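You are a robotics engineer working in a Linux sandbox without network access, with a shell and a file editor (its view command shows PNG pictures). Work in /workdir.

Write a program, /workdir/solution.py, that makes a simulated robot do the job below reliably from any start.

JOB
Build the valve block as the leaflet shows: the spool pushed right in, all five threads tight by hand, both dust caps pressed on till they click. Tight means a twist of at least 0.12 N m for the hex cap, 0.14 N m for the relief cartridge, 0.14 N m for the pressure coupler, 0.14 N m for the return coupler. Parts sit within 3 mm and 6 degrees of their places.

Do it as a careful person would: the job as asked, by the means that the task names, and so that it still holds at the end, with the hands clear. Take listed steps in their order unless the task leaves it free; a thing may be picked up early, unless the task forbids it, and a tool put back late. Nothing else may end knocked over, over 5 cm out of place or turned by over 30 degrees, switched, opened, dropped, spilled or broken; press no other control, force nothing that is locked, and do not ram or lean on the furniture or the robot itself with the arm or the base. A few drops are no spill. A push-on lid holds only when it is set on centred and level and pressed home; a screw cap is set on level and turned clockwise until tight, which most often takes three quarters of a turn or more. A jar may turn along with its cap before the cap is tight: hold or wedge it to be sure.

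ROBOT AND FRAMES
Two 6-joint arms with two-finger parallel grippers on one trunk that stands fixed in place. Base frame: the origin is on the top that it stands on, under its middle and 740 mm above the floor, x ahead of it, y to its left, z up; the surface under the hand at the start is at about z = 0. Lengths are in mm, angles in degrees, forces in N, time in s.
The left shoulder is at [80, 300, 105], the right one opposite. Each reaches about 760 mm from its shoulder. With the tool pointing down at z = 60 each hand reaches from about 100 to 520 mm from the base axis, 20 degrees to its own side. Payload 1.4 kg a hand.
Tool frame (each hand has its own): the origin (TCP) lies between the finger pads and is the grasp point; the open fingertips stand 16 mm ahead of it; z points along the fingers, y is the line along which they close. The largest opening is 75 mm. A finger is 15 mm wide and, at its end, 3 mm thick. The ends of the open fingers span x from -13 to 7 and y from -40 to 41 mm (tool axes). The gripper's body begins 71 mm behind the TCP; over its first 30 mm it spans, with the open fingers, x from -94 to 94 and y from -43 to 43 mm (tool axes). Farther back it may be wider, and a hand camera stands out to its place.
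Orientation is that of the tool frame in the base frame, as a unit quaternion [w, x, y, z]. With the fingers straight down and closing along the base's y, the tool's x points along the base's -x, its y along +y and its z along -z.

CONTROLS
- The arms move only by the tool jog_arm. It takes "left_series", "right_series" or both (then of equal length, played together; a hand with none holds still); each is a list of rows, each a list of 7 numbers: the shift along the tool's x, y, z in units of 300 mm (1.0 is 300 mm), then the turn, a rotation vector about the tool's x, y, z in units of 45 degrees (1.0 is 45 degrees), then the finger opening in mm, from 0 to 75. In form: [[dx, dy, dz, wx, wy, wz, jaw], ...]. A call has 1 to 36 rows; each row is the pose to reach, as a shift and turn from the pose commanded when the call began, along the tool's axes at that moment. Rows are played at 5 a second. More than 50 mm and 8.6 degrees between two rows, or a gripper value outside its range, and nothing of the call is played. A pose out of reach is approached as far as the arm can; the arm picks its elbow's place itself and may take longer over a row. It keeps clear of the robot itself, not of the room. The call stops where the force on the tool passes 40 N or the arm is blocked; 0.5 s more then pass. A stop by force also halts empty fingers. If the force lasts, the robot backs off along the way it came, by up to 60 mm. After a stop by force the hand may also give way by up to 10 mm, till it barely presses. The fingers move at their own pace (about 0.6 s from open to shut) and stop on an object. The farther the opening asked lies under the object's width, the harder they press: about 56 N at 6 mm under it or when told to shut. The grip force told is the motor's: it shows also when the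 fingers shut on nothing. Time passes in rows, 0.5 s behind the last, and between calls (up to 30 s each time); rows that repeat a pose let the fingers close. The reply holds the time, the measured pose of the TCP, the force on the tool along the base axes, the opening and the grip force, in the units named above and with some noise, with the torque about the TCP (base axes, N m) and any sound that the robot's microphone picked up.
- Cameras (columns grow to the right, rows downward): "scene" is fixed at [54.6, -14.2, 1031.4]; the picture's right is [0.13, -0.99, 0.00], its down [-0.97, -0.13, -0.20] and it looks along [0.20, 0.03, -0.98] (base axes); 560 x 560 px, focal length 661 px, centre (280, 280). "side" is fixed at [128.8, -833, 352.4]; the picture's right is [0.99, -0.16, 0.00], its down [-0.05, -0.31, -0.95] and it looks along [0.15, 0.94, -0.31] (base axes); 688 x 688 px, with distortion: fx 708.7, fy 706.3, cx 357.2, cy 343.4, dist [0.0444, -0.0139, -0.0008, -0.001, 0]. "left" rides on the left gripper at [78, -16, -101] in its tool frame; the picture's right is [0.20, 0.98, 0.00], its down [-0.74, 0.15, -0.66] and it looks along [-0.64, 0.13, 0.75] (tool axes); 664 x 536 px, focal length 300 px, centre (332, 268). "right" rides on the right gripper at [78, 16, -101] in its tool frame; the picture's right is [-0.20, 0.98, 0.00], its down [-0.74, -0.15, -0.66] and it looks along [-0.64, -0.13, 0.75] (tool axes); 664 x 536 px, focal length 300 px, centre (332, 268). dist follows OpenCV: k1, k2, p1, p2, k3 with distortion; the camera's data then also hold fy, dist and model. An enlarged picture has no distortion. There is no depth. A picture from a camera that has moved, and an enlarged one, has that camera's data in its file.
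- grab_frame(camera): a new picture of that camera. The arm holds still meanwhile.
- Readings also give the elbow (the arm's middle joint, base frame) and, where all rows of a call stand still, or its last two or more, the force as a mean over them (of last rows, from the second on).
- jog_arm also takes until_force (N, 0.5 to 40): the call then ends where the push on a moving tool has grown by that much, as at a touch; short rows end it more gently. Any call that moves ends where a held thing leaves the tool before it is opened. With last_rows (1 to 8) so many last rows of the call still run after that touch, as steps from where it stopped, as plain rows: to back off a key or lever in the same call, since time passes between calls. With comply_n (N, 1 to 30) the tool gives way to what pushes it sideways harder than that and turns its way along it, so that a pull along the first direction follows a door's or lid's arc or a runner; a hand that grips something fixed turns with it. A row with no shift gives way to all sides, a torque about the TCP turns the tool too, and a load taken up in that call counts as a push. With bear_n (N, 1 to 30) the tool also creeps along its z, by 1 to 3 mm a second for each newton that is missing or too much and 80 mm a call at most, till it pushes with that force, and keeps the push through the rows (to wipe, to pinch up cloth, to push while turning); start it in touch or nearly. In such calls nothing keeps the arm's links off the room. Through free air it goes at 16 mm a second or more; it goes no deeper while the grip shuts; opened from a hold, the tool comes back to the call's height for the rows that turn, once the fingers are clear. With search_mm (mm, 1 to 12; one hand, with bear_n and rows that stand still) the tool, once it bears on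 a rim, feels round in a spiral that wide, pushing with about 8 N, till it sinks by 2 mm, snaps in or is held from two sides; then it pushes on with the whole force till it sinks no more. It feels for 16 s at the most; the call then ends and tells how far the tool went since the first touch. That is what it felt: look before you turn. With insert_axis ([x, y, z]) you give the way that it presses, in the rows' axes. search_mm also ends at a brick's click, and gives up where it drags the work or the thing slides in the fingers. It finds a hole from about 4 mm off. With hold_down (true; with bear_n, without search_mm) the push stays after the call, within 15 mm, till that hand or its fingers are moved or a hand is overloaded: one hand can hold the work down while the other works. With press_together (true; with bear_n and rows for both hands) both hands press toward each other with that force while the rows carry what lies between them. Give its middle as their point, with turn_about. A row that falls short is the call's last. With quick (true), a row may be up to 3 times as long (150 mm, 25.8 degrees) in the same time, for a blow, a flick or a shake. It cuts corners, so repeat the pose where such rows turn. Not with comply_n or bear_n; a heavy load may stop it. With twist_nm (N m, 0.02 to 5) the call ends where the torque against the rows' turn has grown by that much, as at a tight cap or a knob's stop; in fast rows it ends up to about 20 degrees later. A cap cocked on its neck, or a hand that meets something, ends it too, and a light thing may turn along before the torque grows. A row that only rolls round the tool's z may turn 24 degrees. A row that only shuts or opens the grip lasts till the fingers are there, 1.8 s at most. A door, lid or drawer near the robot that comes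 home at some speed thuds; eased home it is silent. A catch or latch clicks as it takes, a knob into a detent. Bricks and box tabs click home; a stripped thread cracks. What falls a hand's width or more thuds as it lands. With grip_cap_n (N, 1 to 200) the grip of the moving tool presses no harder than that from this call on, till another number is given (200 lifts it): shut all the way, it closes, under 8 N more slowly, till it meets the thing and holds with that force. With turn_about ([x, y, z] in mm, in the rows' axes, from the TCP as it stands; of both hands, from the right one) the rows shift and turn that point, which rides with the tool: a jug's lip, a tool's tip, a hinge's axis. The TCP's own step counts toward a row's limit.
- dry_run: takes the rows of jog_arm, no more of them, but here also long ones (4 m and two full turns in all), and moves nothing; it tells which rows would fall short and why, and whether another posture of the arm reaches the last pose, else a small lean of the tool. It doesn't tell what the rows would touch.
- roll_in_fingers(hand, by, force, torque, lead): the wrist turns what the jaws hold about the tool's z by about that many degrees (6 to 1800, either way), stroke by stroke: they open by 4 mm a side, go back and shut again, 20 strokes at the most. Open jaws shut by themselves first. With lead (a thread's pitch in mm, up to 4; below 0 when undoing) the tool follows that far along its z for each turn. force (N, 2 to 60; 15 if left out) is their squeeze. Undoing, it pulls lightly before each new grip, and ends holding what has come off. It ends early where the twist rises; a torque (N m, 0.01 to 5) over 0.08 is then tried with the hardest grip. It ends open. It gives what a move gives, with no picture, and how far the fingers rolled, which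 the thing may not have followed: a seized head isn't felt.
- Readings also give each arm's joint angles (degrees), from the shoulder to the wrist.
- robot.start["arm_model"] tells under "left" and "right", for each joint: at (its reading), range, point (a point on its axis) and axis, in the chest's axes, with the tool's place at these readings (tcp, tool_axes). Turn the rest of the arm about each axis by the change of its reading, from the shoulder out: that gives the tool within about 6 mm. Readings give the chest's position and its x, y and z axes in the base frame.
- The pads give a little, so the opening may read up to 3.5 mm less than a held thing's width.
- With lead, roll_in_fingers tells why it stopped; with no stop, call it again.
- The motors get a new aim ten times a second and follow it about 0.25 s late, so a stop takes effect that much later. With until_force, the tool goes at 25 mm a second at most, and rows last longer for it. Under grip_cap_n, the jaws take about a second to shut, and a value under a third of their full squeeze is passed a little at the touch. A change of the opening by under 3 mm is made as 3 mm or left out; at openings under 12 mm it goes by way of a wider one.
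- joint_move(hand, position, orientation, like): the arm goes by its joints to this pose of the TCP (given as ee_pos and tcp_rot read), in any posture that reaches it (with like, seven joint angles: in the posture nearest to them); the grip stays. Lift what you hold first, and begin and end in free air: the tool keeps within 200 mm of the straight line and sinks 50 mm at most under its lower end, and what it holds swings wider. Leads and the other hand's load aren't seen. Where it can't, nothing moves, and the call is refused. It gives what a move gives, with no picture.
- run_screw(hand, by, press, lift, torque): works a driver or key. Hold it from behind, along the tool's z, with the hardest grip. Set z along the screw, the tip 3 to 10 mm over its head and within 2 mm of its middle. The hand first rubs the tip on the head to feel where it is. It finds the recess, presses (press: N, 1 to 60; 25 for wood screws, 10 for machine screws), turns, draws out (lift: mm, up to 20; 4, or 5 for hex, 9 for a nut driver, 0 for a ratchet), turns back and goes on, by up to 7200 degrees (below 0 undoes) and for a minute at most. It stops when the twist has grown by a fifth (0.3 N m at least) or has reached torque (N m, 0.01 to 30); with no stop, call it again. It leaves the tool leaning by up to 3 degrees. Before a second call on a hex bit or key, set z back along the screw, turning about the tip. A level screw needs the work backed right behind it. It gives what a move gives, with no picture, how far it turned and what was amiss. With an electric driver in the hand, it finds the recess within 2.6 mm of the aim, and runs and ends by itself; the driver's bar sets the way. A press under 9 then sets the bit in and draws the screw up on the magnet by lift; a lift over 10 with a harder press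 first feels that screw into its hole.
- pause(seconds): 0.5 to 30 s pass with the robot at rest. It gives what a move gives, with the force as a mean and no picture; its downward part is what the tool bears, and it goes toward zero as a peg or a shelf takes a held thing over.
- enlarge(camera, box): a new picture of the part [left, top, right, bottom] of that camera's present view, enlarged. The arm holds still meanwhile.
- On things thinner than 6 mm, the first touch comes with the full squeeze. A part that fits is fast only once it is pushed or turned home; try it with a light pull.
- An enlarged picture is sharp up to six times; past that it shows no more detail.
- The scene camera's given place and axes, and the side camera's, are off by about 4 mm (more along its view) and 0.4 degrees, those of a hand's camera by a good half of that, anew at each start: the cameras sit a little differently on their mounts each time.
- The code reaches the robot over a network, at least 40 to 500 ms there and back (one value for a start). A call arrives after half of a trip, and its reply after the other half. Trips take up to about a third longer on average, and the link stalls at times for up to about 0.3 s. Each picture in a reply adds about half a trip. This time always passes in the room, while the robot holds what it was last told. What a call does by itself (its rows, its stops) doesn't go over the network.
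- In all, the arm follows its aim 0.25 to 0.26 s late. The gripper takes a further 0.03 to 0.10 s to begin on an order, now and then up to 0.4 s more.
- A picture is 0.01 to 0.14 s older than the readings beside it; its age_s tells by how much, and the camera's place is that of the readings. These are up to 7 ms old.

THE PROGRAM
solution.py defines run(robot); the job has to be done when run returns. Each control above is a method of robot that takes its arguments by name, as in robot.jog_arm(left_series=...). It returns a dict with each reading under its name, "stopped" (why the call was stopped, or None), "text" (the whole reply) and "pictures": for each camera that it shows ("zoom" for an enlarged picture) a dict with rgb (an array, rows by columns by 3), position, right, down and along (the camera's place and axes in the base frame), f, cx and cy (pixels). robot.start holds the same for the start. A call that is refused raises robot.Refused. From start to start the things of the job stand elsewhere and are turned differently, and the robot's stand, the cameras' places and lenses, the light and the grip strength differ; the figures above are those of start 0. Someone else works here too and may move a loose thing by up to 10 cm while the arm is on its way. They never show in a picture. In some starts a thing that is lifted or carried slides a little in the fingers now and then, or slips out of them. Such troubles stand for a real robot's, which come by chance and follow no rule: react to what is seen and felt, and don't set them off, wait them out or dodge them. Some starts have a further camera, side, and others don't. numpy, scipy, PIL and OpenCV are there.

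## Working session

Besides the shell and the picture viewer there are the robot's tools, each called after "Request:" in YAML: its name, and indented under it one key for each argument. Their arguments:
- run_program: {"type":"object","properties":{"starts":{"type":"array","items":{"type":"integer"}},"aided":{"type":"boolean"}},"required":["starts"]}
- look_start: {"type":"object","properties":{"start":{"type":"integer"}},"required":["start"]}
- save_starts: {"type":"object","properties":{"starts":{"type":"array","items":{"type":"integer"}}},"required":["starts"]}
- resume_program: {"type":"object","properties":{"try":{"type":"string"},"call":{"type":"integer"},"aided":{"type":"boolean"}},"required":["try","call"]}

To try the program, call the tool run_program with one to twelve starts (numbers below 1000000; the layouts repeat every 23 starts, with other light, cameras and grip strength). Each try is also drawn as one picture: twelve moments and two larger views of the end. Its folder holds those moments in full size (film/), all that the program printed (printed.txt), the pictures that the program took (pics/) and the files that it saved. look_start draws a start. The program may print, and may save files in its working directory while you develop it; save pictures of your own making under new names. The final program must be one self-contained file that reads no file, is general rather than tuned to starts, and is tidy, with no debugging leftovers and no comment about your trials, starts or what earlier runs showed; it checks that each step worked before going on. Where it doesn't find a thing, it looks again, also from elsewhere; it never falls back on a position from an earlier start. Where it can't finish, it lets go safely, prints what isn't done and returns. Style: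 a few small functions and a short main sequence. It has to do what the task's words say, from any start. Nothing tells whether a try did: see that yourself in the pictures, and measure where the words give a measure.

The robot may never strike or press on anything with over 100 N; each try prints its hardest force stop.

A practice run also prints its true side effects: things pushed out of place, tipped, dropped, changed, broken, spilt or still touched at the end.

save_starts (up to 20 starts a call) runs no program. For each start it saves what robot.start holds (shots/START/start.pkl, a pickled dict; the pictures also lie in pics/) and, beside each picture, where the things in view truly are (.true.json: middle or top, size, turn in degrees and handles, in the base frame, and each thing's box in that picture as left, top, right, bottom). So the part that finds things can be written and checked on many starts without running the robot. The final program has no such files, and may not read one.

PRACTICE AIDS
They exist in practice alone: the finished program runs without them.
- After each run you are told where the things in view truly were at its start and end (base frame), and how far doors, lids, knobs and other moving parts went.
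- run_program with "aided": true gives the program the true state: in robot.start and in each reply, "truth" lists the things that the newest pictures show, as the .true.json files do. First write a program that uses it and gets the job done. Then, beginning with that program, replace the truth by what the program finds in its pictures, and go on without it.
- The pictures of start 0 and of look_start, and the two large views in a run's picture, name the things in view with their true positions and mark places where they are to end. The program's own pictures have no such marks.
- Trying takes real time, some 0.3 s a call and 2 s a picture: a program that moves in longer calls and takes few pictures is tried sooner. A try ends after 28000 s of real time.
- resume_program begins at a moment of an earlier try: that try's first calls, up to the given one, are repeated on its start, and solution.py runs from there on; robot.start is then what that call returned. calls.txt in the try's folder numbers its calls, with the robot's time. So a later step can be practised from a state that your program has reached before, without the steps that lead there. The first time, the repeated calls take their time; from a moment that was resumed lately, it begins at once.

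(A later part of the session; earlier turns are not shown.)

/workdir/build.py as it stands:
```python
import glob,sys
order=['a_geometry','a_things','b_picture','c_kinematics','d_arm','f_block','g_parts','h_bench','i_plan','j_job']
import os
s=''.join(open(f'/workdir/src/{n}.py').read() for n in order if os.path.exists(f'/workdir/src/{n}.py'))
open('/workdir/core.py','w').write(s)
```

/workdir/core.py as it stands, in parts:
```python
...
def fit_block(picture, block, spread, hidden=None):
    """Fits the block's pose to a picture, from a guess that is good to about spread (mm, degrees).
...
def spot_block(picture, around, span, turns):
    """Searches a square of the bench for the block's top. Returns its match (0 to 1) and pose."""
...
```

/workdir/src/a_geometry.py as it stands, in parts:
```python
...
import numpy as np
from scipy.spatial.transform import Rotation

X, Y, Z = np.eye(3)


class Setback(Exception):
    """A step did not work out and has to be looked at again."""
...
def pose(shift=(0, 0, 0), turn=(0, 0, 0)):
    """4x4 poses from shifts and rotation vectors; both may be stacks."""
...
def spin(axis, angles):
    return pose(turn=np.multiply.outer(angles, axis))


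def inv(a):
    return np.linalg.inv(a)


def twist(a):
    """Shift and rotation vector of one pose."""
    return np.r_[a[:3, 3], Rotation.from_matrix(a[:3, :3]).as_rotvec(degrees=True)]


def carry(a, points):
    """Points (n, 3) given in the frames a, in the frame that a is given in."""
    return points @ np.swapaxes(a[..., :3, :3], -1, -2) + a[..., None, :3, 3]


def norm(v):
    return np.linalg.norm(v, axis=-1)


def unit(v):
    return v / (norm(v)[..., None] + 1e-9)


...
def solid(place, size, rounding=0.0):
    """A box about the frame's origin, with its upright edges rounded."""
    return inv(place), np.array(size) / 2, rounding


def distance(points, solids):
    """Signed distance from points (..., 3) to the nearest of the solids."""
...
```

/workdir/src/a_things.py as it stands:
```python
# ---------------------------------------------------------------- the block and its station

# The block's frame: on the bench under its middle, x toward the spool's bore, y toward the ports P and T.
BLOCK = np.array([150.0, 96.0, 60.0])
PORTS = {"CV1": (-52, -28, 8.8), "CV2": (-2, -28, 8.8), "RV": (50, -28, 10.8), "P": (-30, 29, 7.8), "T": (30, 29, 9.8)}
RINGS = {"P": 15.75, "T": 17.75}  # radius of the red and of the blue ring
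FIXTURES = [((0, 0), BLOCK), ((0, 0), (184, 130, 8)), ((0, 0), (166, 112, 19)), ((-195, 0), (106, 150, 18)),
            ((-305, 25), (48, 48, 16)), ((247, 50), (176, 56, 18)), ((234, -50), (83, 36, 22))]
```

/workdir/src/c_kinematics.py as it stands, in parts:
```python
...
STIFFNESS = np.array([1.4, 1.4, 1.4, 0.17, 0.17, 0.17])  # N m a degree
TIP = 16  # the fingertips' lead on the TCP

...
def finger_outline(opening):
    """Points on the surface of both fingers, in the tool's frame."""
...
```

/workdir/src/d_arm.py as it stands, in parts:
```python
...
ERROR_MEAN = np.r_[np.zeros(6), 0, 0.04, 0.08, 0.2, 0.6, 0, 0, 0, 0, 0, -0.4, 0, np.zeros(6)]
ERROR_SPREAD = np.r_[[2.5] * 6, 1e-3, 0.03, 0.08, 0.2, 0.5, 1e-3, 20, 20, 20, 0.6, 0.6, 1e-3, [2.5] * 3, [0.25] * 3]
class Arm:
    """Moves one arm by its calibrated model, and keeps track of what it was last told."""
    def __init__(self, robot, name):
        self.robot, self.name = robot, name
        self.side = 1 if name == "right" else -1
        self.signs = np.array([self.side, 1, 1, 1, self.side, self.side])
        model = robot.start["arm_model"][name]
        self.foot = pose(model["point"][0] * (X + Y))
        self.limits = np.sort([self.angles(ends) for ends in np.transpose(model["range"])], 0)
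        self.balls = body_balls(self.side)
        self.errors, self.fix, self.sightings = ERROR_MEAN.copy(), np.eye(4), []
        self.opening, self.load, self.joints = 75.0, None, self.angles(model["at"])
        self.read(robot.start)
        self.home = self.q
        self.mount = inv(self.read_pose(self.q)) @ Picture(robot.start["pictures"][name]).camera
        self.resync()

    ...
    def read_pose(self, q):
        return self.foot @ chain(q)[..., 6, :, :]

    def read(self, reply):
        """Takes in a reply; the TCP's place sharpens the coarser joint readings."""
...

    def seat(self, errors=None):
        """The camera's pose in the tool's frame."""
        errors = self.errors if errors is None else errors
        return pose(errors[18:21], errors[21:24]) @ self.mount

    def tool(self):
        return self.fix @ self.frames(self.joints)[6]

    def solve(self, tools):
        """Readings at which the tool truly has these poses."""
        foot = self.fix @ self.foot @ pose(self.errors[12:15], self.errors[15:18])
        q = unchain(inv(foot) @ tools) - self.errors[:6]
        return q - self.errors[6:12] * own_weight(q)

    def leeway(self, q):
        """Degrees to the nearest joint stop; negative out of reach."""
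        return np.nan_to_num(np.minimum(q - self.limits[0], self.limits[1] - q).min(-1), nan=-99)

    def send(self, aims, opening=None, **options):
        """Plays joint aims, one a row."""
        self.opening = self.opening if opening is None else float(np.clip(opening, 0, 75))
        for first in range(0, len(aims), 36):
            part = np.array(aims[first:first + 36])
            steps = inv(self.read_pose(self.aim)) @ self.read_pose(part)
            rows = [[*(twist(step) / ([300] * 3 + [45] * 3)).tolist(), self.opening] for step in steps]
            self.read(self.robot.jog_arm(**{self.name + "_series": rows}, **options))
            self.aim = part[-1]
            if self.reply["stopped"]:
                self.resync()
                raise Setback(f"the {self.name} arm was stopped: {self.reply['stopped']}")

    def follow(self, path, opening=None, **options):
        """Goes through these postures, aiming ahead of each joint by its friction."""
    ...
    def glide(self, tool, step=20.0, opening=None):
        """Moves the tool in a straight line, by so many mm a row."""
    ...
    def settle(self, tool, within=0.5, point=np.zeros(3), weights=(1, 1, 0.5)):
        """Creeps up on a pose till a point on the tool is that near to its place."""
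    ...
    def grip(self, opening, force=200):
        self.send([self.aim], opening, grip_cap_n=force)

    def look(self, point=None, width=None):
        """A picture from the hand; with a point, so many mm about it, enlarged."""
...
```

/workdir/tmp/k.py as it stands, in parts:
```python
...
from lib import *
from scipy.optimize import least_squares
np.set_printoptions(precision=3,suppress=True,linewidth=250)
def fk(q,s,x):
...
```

```bash
cd /workdir; python3 - <<'E'
s=open('src/a_geometry.py').read()
s=s.replace('''    """Shift and rotation vector of one pose."""
    return np.r_[a[:3, 3], Rotation.from_matrix(a[:3, :3]).as_rotvec(degrees=True)]''','''    """Shift and rotation vector of a pose, or of each in a list."""
    return np.concatenate([a[..., :3, 3], Rotation.from_matrix(a[..., :3, :3]).as_rotvec(degrees=True)], -1)''')
s=s.replace("from scipy.spatial","from scipy.optimize import least_squares\nfrom scipy.spatial")
s=s.replace("X, Y, Z = np.eye(3)\n","X, Y, Z = np.eye(3)\nRANDOM = np.random.default_rng(0)\n")
open('src/a_geometry.py','w').write(s)
s=open('src/d_arm.py').read()
s=s.replace('''    def leeway(self, q):''','''    def learn(self, block, seen, info):
        """Refits the model to one more picture, in which the block at its known place seemed to be at seen."""
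        top = pose(BLOCK * Z)
        doubt = inv(info + 1e-3 * np.eye(6)) + np.diag([0.35] * 3 + [0.12] * 3) ** 2
        self.sightings.append((self.joints, inv(seen @ top) @ self.tool() @ self.seat(), np.linalg.cholesky(inv(doubt)).T))
        q, cameras, weights = map(np.array, zip(*self.sightings))

        def misses(errors):
            off = twist(cameras @ inv(self.frames(q, errors)[:, 6] @ self.seat(errors)) @ block @ top)
            off = (weights @ off[..., None]).ravel()
            return np.r_[off / (1 + (off / 3) ** 2) ** 0.25, (errors - self.prior[0]) / self.prior[1]]

        self.errors = least_squares(misses, self.errors, x_scale=self.prior[1], max_nfev=12).x
        self.fix = np.eye(4)

    def leeway(self, q):''')
s=s.replace("        self.errors, self.fix, self.sightings = ERROR_MEAN.copy(), np.eye(4), []\n","        self.prior = np.array([ERROR_MEAN, ERROR_SPREAD])\n        self.errors, self.fix, self.sightings = ERROR_MEAN, np.eye(4), []\n")
s=s.replace('''[[*(twist(step) / ([300] * 3 + [45] * 3)).tolist(), self.opening] for step in steps]''','''[[*row, self.opening] for row in (twist(steps) / ([300] * 3 + [45] * 3)).tolist()]''')
open('src/d_arm.py','w').write(s)
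E
cat > src/h_bench.py <<'E'
# ---------------------------------------------------------------- the bench: what is where, and ways round it

DOWN = spin(Y, 180)
MAST = [solid(pose((0, 0, 35)), (90, 90, 70), 45), solid(pose((0, 0, 60), Y * -18) @ pose(Z * 250), (64, 64, 500), 32)]


class Bench:
    """What is known of the bench, and the arms' ways over it."""

    def __init__(self, robot):
        self.robot = robot
        self.arms = [Arm(robot, "left"), Arm(robot, "right")]
        self.block, self.leaflet, self.parts = None, None, []

    def obstacles(self, without=None):
        solids = list(MAST)
        if self.block is not None:
            solids += [solid(self.block @ pose((x, y, size[2] / 2)), size) for (x, y), size in FIXTURES]
        if self.leaflet is not None:
            solids.append(solid(self.leaflet @ spin(X, -LEAN) @ pose((0, 50, 150)), (460, 130, 340)))
        return solids + [s for part in self.parts if part is not without and not part.held for s in part.solids()]

    def clearance(self, arm, q, opening, solids, load=None):
        """Least gap of the fingers (and their load), and of the rest of the arm, in each of the postures (n, 6)."""
        frames = arm.fix @ arm.frames(q)
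        fingers = finger_outline(opening)
        fingers = carry(frames[:, 6], fingers if load is None else np.vstack([fingers, load]))
        links, _, radii = arm.balls
        balls = arm.ball_middles(frames)
        hand, trunk = links >= 3, links <= 1
        other = self.arms[arm is self.arms[0]]
        others = other.ball_middles(other.frames(other.q))
        body = [(np.minimum(distance(balls[:, links > 1], solids), balls[:, links > 1, 2]) - radii[links > 1]).min(1),
                (norm(balls[:, hand, None] - balls[:, None, trunk]) - radii[hand, None] - radii[trunk]).min((1, 2)) - 5,
                (norm(fingers[:, ::3, None] - balls[:, None, trunk]) - radii[trunk]).min((1, 2)) - 5,
                (norm(balls[:, links > 1, None] - others) - radii[links > 1, None] - radii).min((1, 2)) - 25]
        return np.minimum(distance(fingers, solids), fingers[..., 2]).min(1), np.min(body, 0)

    def roomy(self, arm, q, margin=15):
        """Which of the postures (..., 6) keep that far from everything."""
        flat = q.reshape(-1, 6)
        free = arm.leeway(flat) > 0
        if free.any():
            gaps = self.clearance(arm, flat[free], arm.opening, self.obstacles(), arm.load)
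            free[free] = np.min(gaps, 0) > np.broadcast_to(margin, q.shape[:-1]).ravel()[free]
        return free.reshape(q.shape[:-1])

    def route(self, arm, goal):
        """Corners of a way through free air to a posture, direct or by a detour."""
        ends = np.array([arm.joints, goal])
        gaps = np.min(self.clearance(arm, ends, arm.opening, self.obstacles(), arm.load), 0)
        share = np.linspace(0, 1, 21)[1:-1]
        margins = [np.minimum(gap - 1 + 60 * share, 18) for gap in gaps]
        if self.roomy(arm, ends[0] + share[:, None] * (goal - ends[0]), np.minimum(margins[0], margins[1][::-1])).all():
            return ends
        for spread in (12, 25, 50):
            vias = ends[0] + RANDOM.uniform(0, 1, (400, 1)) * (goal - ends[0]) + RANDOM.normal(0, spread, (400, 6))
            vias = vias[self.roomy(arm, vias, 25)]
            lengths = (norm((vias[:, None] - ends) * [3, 3, 3, 1.5, 1.5, 1])).sum(1)
            for via in vias[np.argsort(lengths)[:80]]:
                if self.roomy(arm, ends[:, None] + share[:, None] * (via - ends[:, None]), margins).all():
                    return np.array([ends[0], via, goal])
        raise Setback(f"the {arm.name} arm finds no free way")

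    def travel(self, arm, goal, opening=None):
        """Takes the arm through free air to a posture."""
        arm.fix, path = np.eye(4), []
        for a, b in itertools.pairwise(self.route(arm, goal)):
            tools = arm.read_pose(np.linspace(a, b, 21))
            steps = twist(inv(tools[:-1]) @ tools[1:])
            rows = int(20 * max(norm(steps[:, :3]).max() / 36, norm(steps[:, 3:]).max() / 7)) + 1
            path += list(np.linspace(a, b, rows + 1)[1:])
        arm.follow(path, opening)

    def viewpoints(self, arm, point, near, far, count=1500):
        """Free postures whose camera sees a point from that far, past the fingers; and the lines of sight."""
        azimuth, tilt, roll = RANDOM.uniform((0, 0, 0), (360, 50, 360), (count, 3)).T
        tools = spin(Z, azimuth) @ spin(Y, tilt) @ spin(Z, roll) @ DOWN
        sights = (tools @ arm.seat())[:, :3, :3] @ unit(np.array([0, -0.42, 1]))
        tools[:, :3, 3] = point - sights * RANDOM.uniform(near, far, (count, 1)) - tools[:, :3, :3] @ arm.seat()[:3, 3]
        q = arm.solve(tools)
        keep = (arm.leeway(q) > 4) & (sights[:, 2] < -0.45)
        keep[keep] = self.roomy(arm, q[keep], 20 if arm.sightings else 45)
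        return q[keep], sights[keep]

    def sight_block(self, arm):
        """Looks at the block and improves the arm's model by it."""
        picture = arm.look(self.block[:3, 3] + BLOCK * Z, 190)
        seen = self.block
        if len(arm.sightings) < 4:
            seen = spot_block(picture, seen, 140, range(-8, 9, 4))[1]
            seen = fit_block(picture, seen, (8, 4), arm.hides)[0]
        seen, info, met = fit_block(picture, seen, (2, 2), arm.hides)
        if met > 0.6:
            arm.learn(self.block, seen, info)
        return met > 0.6

    def calibrate(self, arm, views=8):
        """Looks at the block from postures that differ as much as they can."""
        tried = [arm.q]
        for _ in range(views + 4):
            q, _ = self.viewpoints(arm, self.block[:3, 3] + BLOCK * Z, 170, 330)
            if len(arm.sightings) >= views or not len(q):
                break
            novelty = norm((q[:, None] - np.array(tried)) * [1.5, 1.5, 1.5, 1.3, 1.3, 0.7]).min(1)
            tried.append(q[np.argmax(np.minimum(novelty, 90) - 0.3 * np.abs(q - arm.q).max(1))])
            self.travel(arm, tried[-1])
            self.sight_block(arm)

    def park(self, arm):
        """Folds an arm up out of the other's way."""
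        self.travel(arm, np.array([-arm.side * 25, -15, 85, 75, 0, 0]))


E
python3 - <<'E'
s=open('/workdir/src/d_arm.py').read()
s=s.replace('''    def seat(self, errors=None):''','''    def ball_middles(self, frames):
        links, middles, _ = self.balls
        return carry(frames[..., links, :, :], middles[:, None])[..., 0, :]

    def hides(self, points):
        """Which points the gripper hides from its own camera."""
        eye, local = self.seat()[:3, 3], carry(inv(self.tool()), points)
        hidden = np.zeros(len(points), bool)
        fingers = finger_outline(self.width + 1)
        for corners in (fingers[fingers[:, 1] > 0], fingers[fingers[:, 1] < 0], BODY_CORNERS):
            planes = ConvexHull(corners).equations
            start, rate = planes[:, :3] @ eye + planes[:, 3] - 0.7, (local - eye) @ planes[:, :3].T
            cross = -start / np.where(rate == 0, 1e-9, rate)
            hidden |= np.where(rate < 0, cross, 0).max(1) < np.where(rate >= 0, cross, 1).min(1)
        return hidden

    def seat(self, errors=None):''')
open('/workdir/src/d_arm.py','w').write(s)
s=open('/workdir/src/c_kinematics.py').read()
s=s.replace("TIP = 16","BODY_CORNERS = np.array(list(itertools.product((-100, 9), (-65, 65), (-200, -56))))\nTIP = 16")
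open('/workdir/src/c_kinematics.py','w').write(s)
s=open('/workdir/src/a_geometry.py').read()
s=s.replace("from scipy.spatial.transform","from scipy.spatial import ConvexHull\nfrom scipy.spatial.transform")
open('/workdir/src/a_geometry.py','w').write(s)
s=open('/workdir/src/a_things.py').read()
s=s.rstrip()+"\nLEAN = 25  # the leaflet's lean\n\n\n"
open('/workdir/src/a_things.py','w').write(s)
E
python3 build.py
cat > dev.py <<'E'
import sys,pickle,time
from core import *
np.set_printoptions(precision=2,suppress=True,linewidth=220)
T0=time.time()
def log(*a):
    with open('log.txt','a') as f: print('%6.1f'%(time.time()-T0),*a,file=f)
def truth(r,name): return [t for t in r['truth'] if t['name']==name]
def setup(robot):
    b=Bench(robot);t=truth(robot.start,'valve block')[0]
    b.block=pose(np.array(t['centre'])*(X+Y),Z*t['yaw'])
    t=truth(robot.start,'leaflet')[0];b.leaflet=pose(np.array(t['centre'])*(X+Y),Z*t['yaw'])@pose(-96.5*Y)
    return b
E
cat > solution.py <<'E'
import sys; sys.path.insert(0,'/workdir')
from dev import *
def run(robot):
    b=setup(robot);out=[];things=robot.start['truth']
    for a in b.arms: b.park(a)
    for a in b.arms:
        b.calibrate(a);log(a.name,len(a.sightings),a.errors)
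        for jaw in (75,40,15):
            a.grip(jaw);out.append(('finger',a.name,a.width,a.seat(),a.tool(),a.look(a.tool()[:3,3]+a.tool()[:3,2]*10,jaw+25)))
        a.grip(75)
        for t in things:
            c=np.array(t['centre'])
            if t['name'] in('leaflet','seal box','carton','clip box') or (c[1]>b.block[1,3]-20)!=(a.name=='left'): continue
            if t['name']=='valve block': continue
            for lo,hi in ((-1,-.9),(-.75,-.5)):
                q,s=b.viewpoints(a,c,160,200);k=(s[:,2]>=lo)&(s[:,2]<hi)
                if not k.any(): continue
                q=q[k];b.travel(a,q[np.abs(q-a.q).max(1).argmin()])
                out.append((t,a.name,a.width,a.seat(),a.tool(),a.look(c,max(t['size'])*1.3+10)))
        if a.name=='right':
            c=(b.block@[75,0,34,1])[:3];q,s=b.viewpoints(a,c,180,260,4000);k=(s@b.block[:3,0]).argmin();b.travel(a,q[k])
            out.append(('bore',a.name,a.width,a.seat(),a.tool(),a.look(c,120)))
        q,s=b.viewpoints(a,b.block[:3,3]+BLOCK*Z,170,200);b.travel(a,q[np.argmin(s[:,2])]);X0=a.tool()
        for k in range(8):
            G=pose(RANDOM.normal(0,3 if k%2 else 10,3))@X0;a.glide(G);e0=a.tool()[:3,3]-G[:3,3];t=a.reply['time'];a.settle(G)
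            p=a.look(b.block[:3,3]+BLOCK*Z,190);seen,info,met=fit_block(p,b.block,(2,2),a.hides)
            log('glide',e0,'settle',twist(a.tool()@inv(G))[3:],a.tool()[:3,3]-G[:3,3],round(a.reply['time']-t,1),'seen',twist(inv(b.block@pose(BLOCK*Z))@seen@pose(BLOCK*Z)),round(met,2))
        b.park(a)
    pickle.dump(out,open('out.pkl','wb'))
E
```

```text
(no output)
```

Request:
run_program:
  starts: [0,20]
  aided: true

```text
start 0: the program crashed; ended at 130 s after 127 calls; force stops 0; side effects: none; picture: runs/008_start0/film.png
truly, at the start (base frame, mm): poppet middle [389.0, 129.0, 9.0], turned -5.0 degrees; poppet spring middle [403.0, 54.0, 8.0], turned 37.0 degrees; poppet middle [198.0, -43.0, 9.0], turned -176.0 degrees; poppet spring middle [195.0, 34.0, 7.0], turned 87.0 degrees; control spool middle [225.0, -218.0, 23.0], turned 180.0 degrees; hex cap middle [325.0, 252.0, 18.0], turned -90.0 degrees; hex cap middle [380.0, 198.0, 10.0], turned 44.0 degrees; relief cartridge middle [140.0, 18.0, 13.0], turned 26.0 degrees; pressure coupler middle [280.0, -345.0, 12.0], turned 114.0 degrees; return coupler middle [409.0, -194.0, 14.0], turned -2.0 degrees; dust cap middle [174.0, 306.0, 9.0], turned 26.0 degrees; dust cap middle [222.0, 357.0, 11.0], turned 74.0 degrees; valve block middle [275.0, 30.0, 34.0], turned -90.0 degrees; leaflet middle [597.0, 7.0, 133.0], turned -72.0 degrees; seal box middle [703.0, 445.0, 30.0], turned -100.0 degrees; carton middle [695.0, -480.0, 55.0], turned -89.0 degrees
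truly, at the end (base frame, mm): poppet middle [389.0, 129.0, 9.0], turned -5.0 degrees; poppet spring middle [403.0, 54.0, 8.0], turned 37.0 degrees; poppet middle [198.0, -43.0, 9.0], turned -176.0 degrees; poppet spring middle [195.0, 34.0, 7.0], turned 87.0 degrees; control spool middle [225.0, -218.0, 23.0], turned 180.0 degrees; hex cap middle [325.0, 252.0, 18.0], turned -90.0 degrees; hex cap middle [380.0, 198.0, 10.0], turned 44.0 degrees; relief cartridge middle [140.0, 18.0, 13.0], turned 26.0 degrees; pressure coupler middle [280.0, -345.0, 12.0], turned 114.0 degrees; return coupler middle [409.0, -194.0, 14.0], turned -2.0 degrees; dust cap middle [174.0, 306.0, 9.0], turned 26.0 degrees; dust cap middle [222.0, 357.0, 11.0], turned 74.0 degrees; valve block middle [275.0, 30.0, 34.0], turned -90.0 degrees; leaflet middle [597.0, 7.0, 133.0], turned -72.0 degrees
Traceback (most recent call last):
  File "solution.py", line 28, in run
    b.park(a)
    ~~~~~~^^^
  File "/workdir/core.py", line 587, in park
    self.travel(arm, np.array([-arm.side * 25, -15, 85, 75, 0, 0]))
    ~~~~~~~~~~~^^^^^^^^^^^^^^^^^^^^^^^^^^^^^^^^^^^^^^^^^^^^^^^^^^^^
  File "/workdir/core.py", line 548, in travel
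    arm.follow(path, opening)
    ~~~~~~~~~~^^^^^^^^^^^^^^^
  File "/workdir/core.py", line 355, in follow
    self.send(aims, opening, **options)
    ~~~~~~~~~^^^^^^^^^^^^^^^^^^^^^^^^^^
  File "/workdir/core.py", line 342, in send
    self.read(self.robot.jog_arm(**{self.name + "_series": rows}, **options))
              ~~~~~~~~~~~~~~~~~~^^^^^^^^^^^^^^^^^^^^^^^^^^^^^^^^^^^^^^^^^^^^
Refused: row 1 steps farther than a row can; nothing moved

start 20: the program ran to its end; ended at 294 s after 237 calls; force stops 0; side effects: none; picture: runs/008_start20/film.png
truly, at the start (base frame, mm): poppet middle [166.0, 503.0, 9.0], turned 133.0 degrees; poppet spring middle [192.0, 157.0, 7.0], turned -100.0 degrees; poppet middle [237.0, 248.0, 7.0], turned 2.0 degrees; poppet spring middle [390.0, 118.0, 8.0], turned -150.0 degrees; control spool middle [225.0, -118.0, 23.0], turned 180.0 degrees; hex cap middle [404.0, 279.0, 10.0], turned -102.0 degrees; hex cap middle [421.0, 200.0, 10.0], turned 156.0 degrees; relief cartridge middle [394.0, 25.0, 13.0], turned 64.0 degrees; pressure coupler middle [268.0, -89.0, 12.0], turned -95.0 degrees; return coupler middle [65.0, -105.0, 14.0], turned 51.0 degrees; dust cap middle [142.0, 292.0, 9.0], turned -18.0 degrees; dust cap middle [258.0, 405.0, 12.0], turned 75.0 degrees; valve block middle [275.0, 130.0, 34.0], turned -90.0 degrees; leaflet middle [583.0, 158.0, 133.0], turned -86.0 degrees; carton middle [695.0, -380.0, 55.0], turned -89.0 degrees; seal box middle [703.0, 545.0, 30.0], turned -100.0 degrees
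truly, at the end (base frame, mm): poppet middle [166.0, 503.0, 9.0], turned 133.0 degrees; poppet spring middle [192.0, 157.0, 7.0], turned -100.0 degrees; poppet middle [237.0, 248.0, 7.0], turned 2.0 degrees; poppet spring middle [390.0, 118.0, 8.0], turned -150.0 degrees; control spool middle [225.0, -118.0, 23.0], turned 180.0 degrees; hex cap middle [404.0, 279.0, 10.0], turned -102.0 degrees; hex cap middle [421.0, 200.0, 10.0], turned 156.0 degrees; relief cartridge middle [394.0, 25.0, 13.0], turned 64.0 degrees; pressure coupler middle [268.0, -89.0, 12.0], turned -95.0 degrees; return coupler middle [65.0, -105.0, 14.0], turned 51.0 degrees; dust cap middle [142.0, 292.0, 9.0], turned -18.0 degrees; dust cap middle [258.0, 405.0, 12.0], turned 75.0 degrees; valve block middle [275.0, 130.0, 34.0], turned -90.0 degrees; leaflet middle [583.0, 158.0, 133.0], turned -86.0 degrees
```

```bash
cd /workdir; cat runs/008*/log.txt
```

```text
  42.6 left 8 [  0.4    0.22  -0.81  -3.12   1.87  -0.73  -0.     0.03   0.04   0.22   0.47   0.   -14.38   4.79  -1.47   0.19  -0.66   0.     1.56  -1.6   -1.46  -0.01  -0.06   0.01]
 107.1 glide [ 1.33  0.48 -1.36] settle [0.02 0.14 0.1 ] [ 0.31  0.33 -0.37] 3.3 seen [-0.03  0.5   0.51  0.38 -0.18 -0.02] 0.77
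 115.2 glide [ 1.38 -1.05  0.45] settle [ 0.13  0.05 -0.35] [-0.47  0.68 -1.38] 6.5 seen [ 0.12  0.02  0.7   0.32 -0.16 -0.12] 0.82
 120.4 glide [-0.07 -0.63 -1.6 ] settle [-0.04  0.18  0.19] [0.19 0.13 0.04] 4.1 seen [-0.12  0.54  0.56  0.37 -0.1   0.  ] 0.79
 125.2 glide [-0.06  0.96 -0.21] settle [0.45 0.   0.18] [0.2  0.14 0.38] 4.1 seen [ 0.03  0.27  0.29  0.37 -0.14 -0.03] 0.77
 130.8 glide [-0.29  0.04 -1.02] settle [-0.12  0.09  0.29] [ 0.    0.12 -0.41] 4.9 seen [-0.23  0.27  0.31  0.39 -0.12 -0.04] 0.77
 138.2 glide [ 1.45 -0.94 -0.45] settle [-0.07 -0.21  0.15] [0.4  0.52 0.89] 6.6 seen [-0.04  0.18  0.49  0.35 -0.22  0.03] 0.79
 144.8 glide [ 1.14 -0.38  0.02] settle [-0.18  0.2   0.07] [ 0.16 -0.39 -0.41] 4.9 seen [ 0.13  0.68  0.65  0.35 -0.01  0.03] 0.8
 151.5 glide [0.18 0.86 1.01] settle [-0.07 -0.19 -0.17] [ 0.15 -0.22  0.1 ] 5.0 seen [-0.13  0.49  0.16  0.4  -0.18  0.05] 0.77
  43.4 left 8 [ 0.3   1.41  0.14  2.94  2.18 -1.97 -0.    0.03  0.03  0.3   0.53 -0.   16.93  4.5  -3.64 -0.09 -1.89  0.   -1.14 -1.25 -1.01 -0.28  0.1  -0.01]
 120.9 glide [-0.36  0.53 -0.32] settle [-0.08  0.29 -0.08] [-0.45  0.49 -1.55] 7.7 seen [-0.14 -0.8   0.36  0.31  0.   -0.04] 0.85
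 126.3 glide [-0.05  0.95 -1.26] settle [ 0.29  0.12 -0.29] [ 0.45  0.01 -0.14] 3.9 seen [ 0.19 -1.07  1.5   0.07  0.02 -0.06] 0.84
 130.3 glide [-0.33 -0.48 -0.55] settle [0.18 0.12 0.02] [ 0.01 -0.04  0.85] 3.1 seen [-0.24 -0.47  0.59  0.13  0.19 -0.01] 0.82
 139.0 glide [ 0.4   0.59 -0.92] settle [0.1  0.07 0.32] [-0.24  0.63 -0.4 ] 7.6 seen [-0.07 -0.87  0.47  0.31  0.04 -0.  ] 0.84
 148.0 glide [ 0.32  0.33 -0.95] settle [-0.26 -0.17  0.29] [ 0.4  -0.29 -0.05] 7.6 seen [ 0.04 -0.64  0.76  0.26  0.11 -0.06] 0.84
 157.6 glide [-1.54  0.15 -1.39] settle [-0.12  0.23 -0.01] [-0.29  0.21 -0.56] 7.5 seen [-0.25 -0.92 -0.1   0.16  0.23 -0.05] 0.84
 166.2 glide [-0.56 -0.48  0.57] settle [ 0.31  0.02 -0.32] [ 0.24 -0.08  0.28] 6.8 seen [ 0.14 -0.97  0.5   0.09  0.11  0.02] 0.83
 172.2 glide [ 0.33 -0.39  0.65] settle [ 0.26  0.   -0.41] [0.05 0.42 0.24] 4.8 seen [-0.14 -0.92  0.75  0.19  0.07 -0.03] 0.82
 212.1 right 8 [ -0.15   0.39  -0.71  -3.4   -0.69   1.88  -0.     0.03   0.1    0.25   0.72  -0.   -13.97  -3.31   2.07  -0.11  -0.62  -0.    -1.4    3.55   1.71   0.01   0.02  -0.01]
 274.6 glide [-0.39  0.92 -0.82] settle [-0.39  0.14 -0.24] [ 0.04 -1.05 -2.91] 7.6 seen [-0.07 -0.17  0.17  0.3   0.11  0.03] 0.82
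 285.4 glide [-0.36 -1.91 -1.74] settle [ 0.06 -0.01  0.08] [-0.25  0.03 -0.4 ] 7.7 seen [ 0.38 -0.15  0.13  0.3   0.28 -0.01] 0.86
 289.9 glide [-0.52 -0.37 -2.02] settle [ 0.23 -0.22  0.05] [0.1  0.28 0.77] 2.0 seen [-0.02 -0.1   0.66  0.4   0.17  0.01] 0.81
 299.4 glide [-2.09 -0.62 -0.52] settle [-0.14  0.03 -0.06] [ 0.12 -0.32 -0.47] 6.6 seen [ 0.41  0.18  0.01  0.37  0.15 -0.04] 0.81
 305.4 glide [ 0.47 -0.24 -4.18] settle [-0.18  0.37 -0.26] [ 0.09 -0.29 -0.77] 3.9 seen [ 0.18 -0.14  0.1   0.36  0.21  0.05] 0.88
 315.8 glide [ 0.83 -0.32  0.97] settle [-0.14  0.23 -0.33] [ 1.96 -0.33 -1.69] 7.5 seen [ 0.1  -0.16  0.32  0.26  0.28  0.07] 0.84
 324.4 glide [ 0.32 -0.66 -1.52] settle [ 0.11  0.1  -0.  ] [ 0.07  0.34 -0.29] 6.7 seen [0.18 0.01 0.21 0.35 0.34 0.01] 0.84
 334.3 glide [-0.3   0.83  0.28] settle [ 0.29 -0.33  0.36] [-0.1   1.19  1.36] 7.7 seen [-0.26  0.02  0.13  0.21  0.1  -0.08] 0.83
```

```bash
cd /workdir; ls; ls src runs; cat build.py; cat src/a_geometry.py src/a_things.py src/b_picture.py src/c_kinematics.py
```

```text
__pycache__
blockfit.py
build.py
core.py
dev.py
lib.py
pics
runs
shots
solution.py
src
start0
tmp
runs:
003_start7
004_start0
005_start0
005_start1
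005_start13
005_start3
006_start0
007_start0
008_start0
008_start20

src:
a_geometry.py
a_things.py
b_picture.py
c_kinematics.py
d_arm.py
f_block.py
h_bench.py
import glob,sys
order=['a_geometry','a_things','b_picture','c_kinematics','d_arm','f_block','g_parts','h_bench','i_plan','j_job']
import os
s=''.join(open(f'/workdir/src/{n}.py').read() for n in order if os.path.exists(f'/workdir/src/{n}.py'))
open('/workdir/core.py','w').write(s)
import itertools

import cv2
import numpy as np
from scipy.optimize import least_squares
from scipy.spatial import ConvexHull
from scipy.spatial.transform import Rotation

X, Y, Z = np.eye(3)
RANDOM = np.random.default_rng(0)


class Setback(Exception):
    """A step did not work out and has to be looked at again."""


# ---------------------------------------------------------------- geometry (mm, degrees)

def pose(shift=(0, 0, 0), turn=(0, 0, 0)):
    """4x4 poses from shifts and rotation vectors; both may be stacks."""
    turn = np.radians(turn)
    angle = np.linalg.norm(turn, axis=-1)[..., None, None] / np.pi
    skew = np.cross(np.eye(3), turn[..., None, :])
    out = np.zeros(np.broadcast_shapes(np.shape(shift), turn.shape)[:-1] + (4, 4))
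    out[..., :3, :3] = np.eye(3) + np.sinc(angle) * skew + np.sinc(angle / 2) ** 2 / 2 * skew @ skew
    out[..., :3, 3] = shift
    out[..., 3, 3] = 1
    return out


def spin(axis, angles):
    return pose(turn=np.multiply.outer(angles, axis))


def inv(a):
    return np.linalg.inv(a)


def twist(a):
    """Shift and rotation vector of a pose, or of each in a list."""
    return np.concatenate([a[..., :3, 3], Rotation.from_matrix(a[..., :3, :3]).as_rotvec(degrees=True)], -1)


def carry(a, points):
    """Points (n, 3) given in the frames a, in the frame that a is given in."""
    return points @ np.swapaxes(a[..., :3, :3], -1, -2) + a[..., None, :3, 3]


def norm(v):
    return np.linalg.norm(v, axis=-1)


def unit(v):
    return v / (norm(v)[..., None] + 1e-9)


def between(a, b, n):
    """n poses on the straight way from a (left out) to b."""
    share = np.arange(1, n + 1)[:, None] / n
    out = pose(turn=share * twist(b @ inv(a))[3:]) @ a
    out[:, :3, 3] = a[:3, 3] + share * (b[:3, 3] - a[:3, 3])
    return out


def solid(place, size, rounding=0.0):
    """A box about the frame's origin, with its upright edges rounded."""
    return inv(place), np.array(size) / 2, rounding


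def distance(points, solids):
    """Signed distance from points (..., 3) to the nearest of the solids."""
    nearest = np.full(points.shape[:-1], 1e3)
    for to_local, half, rounding in solids:
        p = np.abs(points @ to_local[:3, :3].T + to_local[:3, 3]) - half
        x, y, z = p[..., 0] + rounding, p[..., 1] + rounding, p[..., 2]
        side = np.hypot(np.maximum(x, 0), np.maximum(y, 0)) + np.minimum(np.maximum(x, y), 0) - rounding
        gap = np.hypot(np.maximum(side, 0), np.maximum(z, 0)) + np.minimum(np.maximum(side, z), 0)
        nearest = np.minimum(nearest, gap)
    return nearest


# ---------------------------------------------------------------- the block and its station

# The block's frame: on the bench under its middle, x toward the spool's bore, y toward the ports P and T.
BLOCK = np.array([150.0, 96.0, 60.0])
PORTS = {"CV1": (-52, -28, 8.8), "CV2": (-2, -28, 8.8), "RV": (50, -28, 10.8), "P": (-30, 29, 7.8), "T": (30, 29, 9.8)}
RINGS = {"P": 15.75, "T": 17.75}  # radius of the red and of the blue ring
FIXTURES = [((0, 0), BLOCK), ((0, 0), (184, 130, 8)), ((0, 0), (166, 112, 19)), ((-195, 0), (106, 150, 18)),
            ((-305, 25), (48, 48, 16)), ((247, 50), (176, 56, 18)), ((234, -50), (83, 36, 22))]
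LEAN = 25  # the leaflet's lean


# ---------------------------------------------------------------- pictures

class Picture:
    """An image and the camera that took it."""

    def __init__(self, data, camera=None):
        self.rgb = data["rgb"].astype(np.float32)
        self.size = np.array(self.rgb.shape[1::-1])
        self.focal = np.array([data["f"], data.get("fy", data["f"])])
        self.centre = np.array([data["cx"], data["cy"]]) - 0.5
        self.camera = pose(data["position"]) if camera is None else camera
        if camera is None:
            self.camera[:3, :3] = Rotation.from_matrix(np.c_[data["right"], data["down"], data["along"]]).as_matrix()

    def project(self, points):
        local = (points - self.camera[:3, 3]) @ self.camera[:3, :3]
        return local[..., :2] / np.maximum(local[..., 2:], 1e-3) * self.focal + self.centre

    def shows(self, pixels, border=2):
        return ((pixels > border) & (pixels < self.size - 1 - border)).all(-1)

    def box(self, point, width):
        """The part of this view that holds so many mm about a point."""
        depth = (point - self.camera[:3, 3]) @ self.camera[:3, 2]
        half = self.size / 2 * np.clip(width * self.focal[1] / max(depth, 1) / self.size[1], 1 / 6, 1)
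        middle = np.clip(self.project(point), half, self.size - half)
        return np.clip(np.r_[middle - half, middle + half].round(), 0, np.tile(self.size, 2)).astype(int).tolist()


def sample(image, pixels):
    """Interpolates an image at pixels (..., 2)."""
    flat = np.clip(pixels, -1, 5000).reshape(-1, 2).astype(np.float32)
    rows = np.resize(flat, (len(flat) // 1024 + 1, 1024, 2))
    values = cv2.remap(image, rows, None, cv2.INTER_LINEAR, borderMode=cv2.BORDER_REPLICATE)
    return values.reshape(-1, *image.shape[2:])[:len(flat)].reshape(pixels.shape[:-1] + image.shape[2:])


def blur(image, sigma):
    return cv2.GaussianBlur(image, (0, 0), sigma)


def peak(profiles):
    """Place (between samples) and height of the highest point in each row; height 0 at the row's ends."""
    best = profiles[:, 1:-1].argmax(1) + 1
    before, top, after = (profiles[np.arange(len(best)), best + k] for k in (-1, 0, 1))
    place = best + np.clip((before - after) / (before - 2 * top + after - 1e-6) / 2, -0.5, 0.5)
    return place, top * (top >= np.maximum(before, after))


def crosswise(picture, points, tangents):
    """Pixels of points on curves, and the unit normals of these curves in the picture."""
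    pixels = picture.project(points)
    return pixels, unit(picture.project(points + 0.05 * tangents) - pixels)[..., ::-1] * [-1, 1]


def pull(picture, place, points, normals):
    """How many pixels points of a thing move along their normals for each twist of its frame."""
    moved = picture.project(carry(place @ pose(np.eye(6)[:, :3] * 0.01, np.eye(6)[:, 3:] * 0.01), points))
    return ((moved - picture.project(carry(place, points))) * normals).sum(-1).T / 0.01


# ---------------------------------------------------------------- the arm's build

JOINTS = [0, 1, 3, 4, 5, 6]  # places of the six joints among the seven readings
AXES = np.array([Z, Y, Y, Y, X, Z])
LINKS = np.array([[0, 0, 0], [20, 0, 104.8], [0, 0, 264.1], [-60.2, 0, 244.9], [0, 0, 74], [0, 0, 0]])
TOOL = pose((44, 0, 166.25))
MASSES = [(1, 1.5, (0, 0, 132)), (2, 1.0, (-50, 0, 122)), (3, 0.5, (-30, 0, 50)), (5, 1.3, (0, 0, 55))]
FRICTION = np.array([0.25, 0.55, 0.5, 0.33, 0.33, 0.33])  # degrees by which a joint trails its aim
BACKLASH = np.array([0.17, 0, 0, 0, 0.07, 0.05])
STIFFNESS = np.array([1.4, 1.4, 1.4, 0.17, 0.17, 0.17])  # N m a degree
BODY_CORNERS = np.array(list(itertools.product((-100, 9), (-65, 65), (-200, -56))))
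TIP = 16  # the fingertips' lead on the TCP


def chain(q):
    """Frames of the six links and the tool, on the arm's foot, for joint angles (..., 6)."""
    steps = pose(LINKS, AXES * q[..., None])
    frames = list(itertools.accumulate(np.moveaxis(steps, -3, 0), np.matmul))
    return np.stack(frames + [frames[-1] @ TOOL], -3)


def unchain(tool):
    """Joint angles that put the tool at these poses; NaN where it is out of reach."""
    wrist = (tool @ inv(TOOL))[..., :3, 3]
    yaw = np.arctan2(wrist[..., 1], wrist[..., 0])
    r = spin(Z, -np.degrees(yaw)) @ tool
    pitch = np.arctan2(r[..., 0, 2], r[..., 2, 2]) % (2 * np.pi)
    out = norm(wrist[..., :2]) - LINKS[1, 0] - LINKS[4, 2] * np.sin(pitch)
    up = wrist[..., 2] - LINKS[1, 2] - LINKS[4, 2] * np.cos(pitch)
    upper, fore = norm(LINKS[2:4])
    cosine = (out ** 2 + up ** 2 - upper ** 2 - fore ** 2) / (2 * upper * fore)
    bend = np.arccos(np.where(np.abs(cosine) < 0.995, cosine, np.nan))
    shoulder = np.arctan2(out, up) - np.arctan2(fore * np.sin(bend), upper + fore * np.cos(bend))
    elbow = bend - np.arctan2(LINKS[3, 0], LINKS[3, 2])
    sway, roll = -np.arcsin(np.clip(r[..., 1, 2], -1, 1)), np.arctan2(r[..., 1, 0], r[..., 1, 1])
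    return np.degrees(np.stack([yaw, shoulder, elbow, pitch - shoulder - elbow, sway, roll], -1))


def leverage(frames, point):
    """Axes of the joints, and how far a point on the tool moves for a radian of each."""
    axes = (frames[..., :6, :3, :3] @ AXES[..., None])[..., 0]
    return axes, np.cross(axes, point[..., None, :] - frames[..., :6, :3, 3])


def own_weight(q):
    """Torque of the arm's weight on each joint, N m."""
    frames, torque = chain(q), 0
    for link, mass, middle in MASSES:
        moves = leverage(frames, carry(frames[..., link, :, :], np.array([middle]))[..., 0, :])[1]
        torque = torque - 0.00981 * mass * moves[..., 2] * (np.arange(6) <= link)
    return torque


def finger_outline(opening):
    """Points on the surface of both fingers, in the tool's frame."""
    # per station along the finger: z, heel's x, thickness
    stations = [(16, -6, 2), (12, -9, 4), (6, -14, 5), (0, -19, 6.5), (-8, -26, 8), (-18, -38, 11),
                (-30, -56, 15), (-42, -74, 19), (-55, -98, 22)]
    points = [(x, side * (opening / 2 + y), z) for z, heel, thick in stations for side in (-1, 1)
              for x, y in ((6.5, 0), (6.5, thick), (heel / 2 + 3, thick), (heel, 0), (heel, thick * 0.6))]
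    return np.array(points)


def body_balls(side):
    """Balls (link, middle, radius) that cover the arm behind the fingers; link 6 is the tool."""
    balls = [(6, (x, y, -73), 17) for x in (-88, -60, -30, -2) for y in (-40, -14, 14, 40)]
    balls += [(6, (-44, 0, z), 33) for z in (-105, -135, -165)]
    balls += [(6, (88, side * 18, -112), 18), (6, (50, side * 12, -118), 9), (6, (15, side * 7, -121), 9)]
    balls += [(3, (-70, 0, 72), 42), (3, (-40, 0, 72), 38), (3, (0, 0, 35), 38)]
    balls += [(2, (-60, 0, z), 38) for z in (245, 195, 145, 95, 45)]
    balls += [(1, (0, 0, z), 42) for z in (264, 210, 160, 110, 60)]
    balls += [(0, (20, 0, 105), 42), (0, (0, 0, 65), 42), (0, (0, 0, 25), 44)]
    return [np.array(column) for column in zip(*balls)]
```

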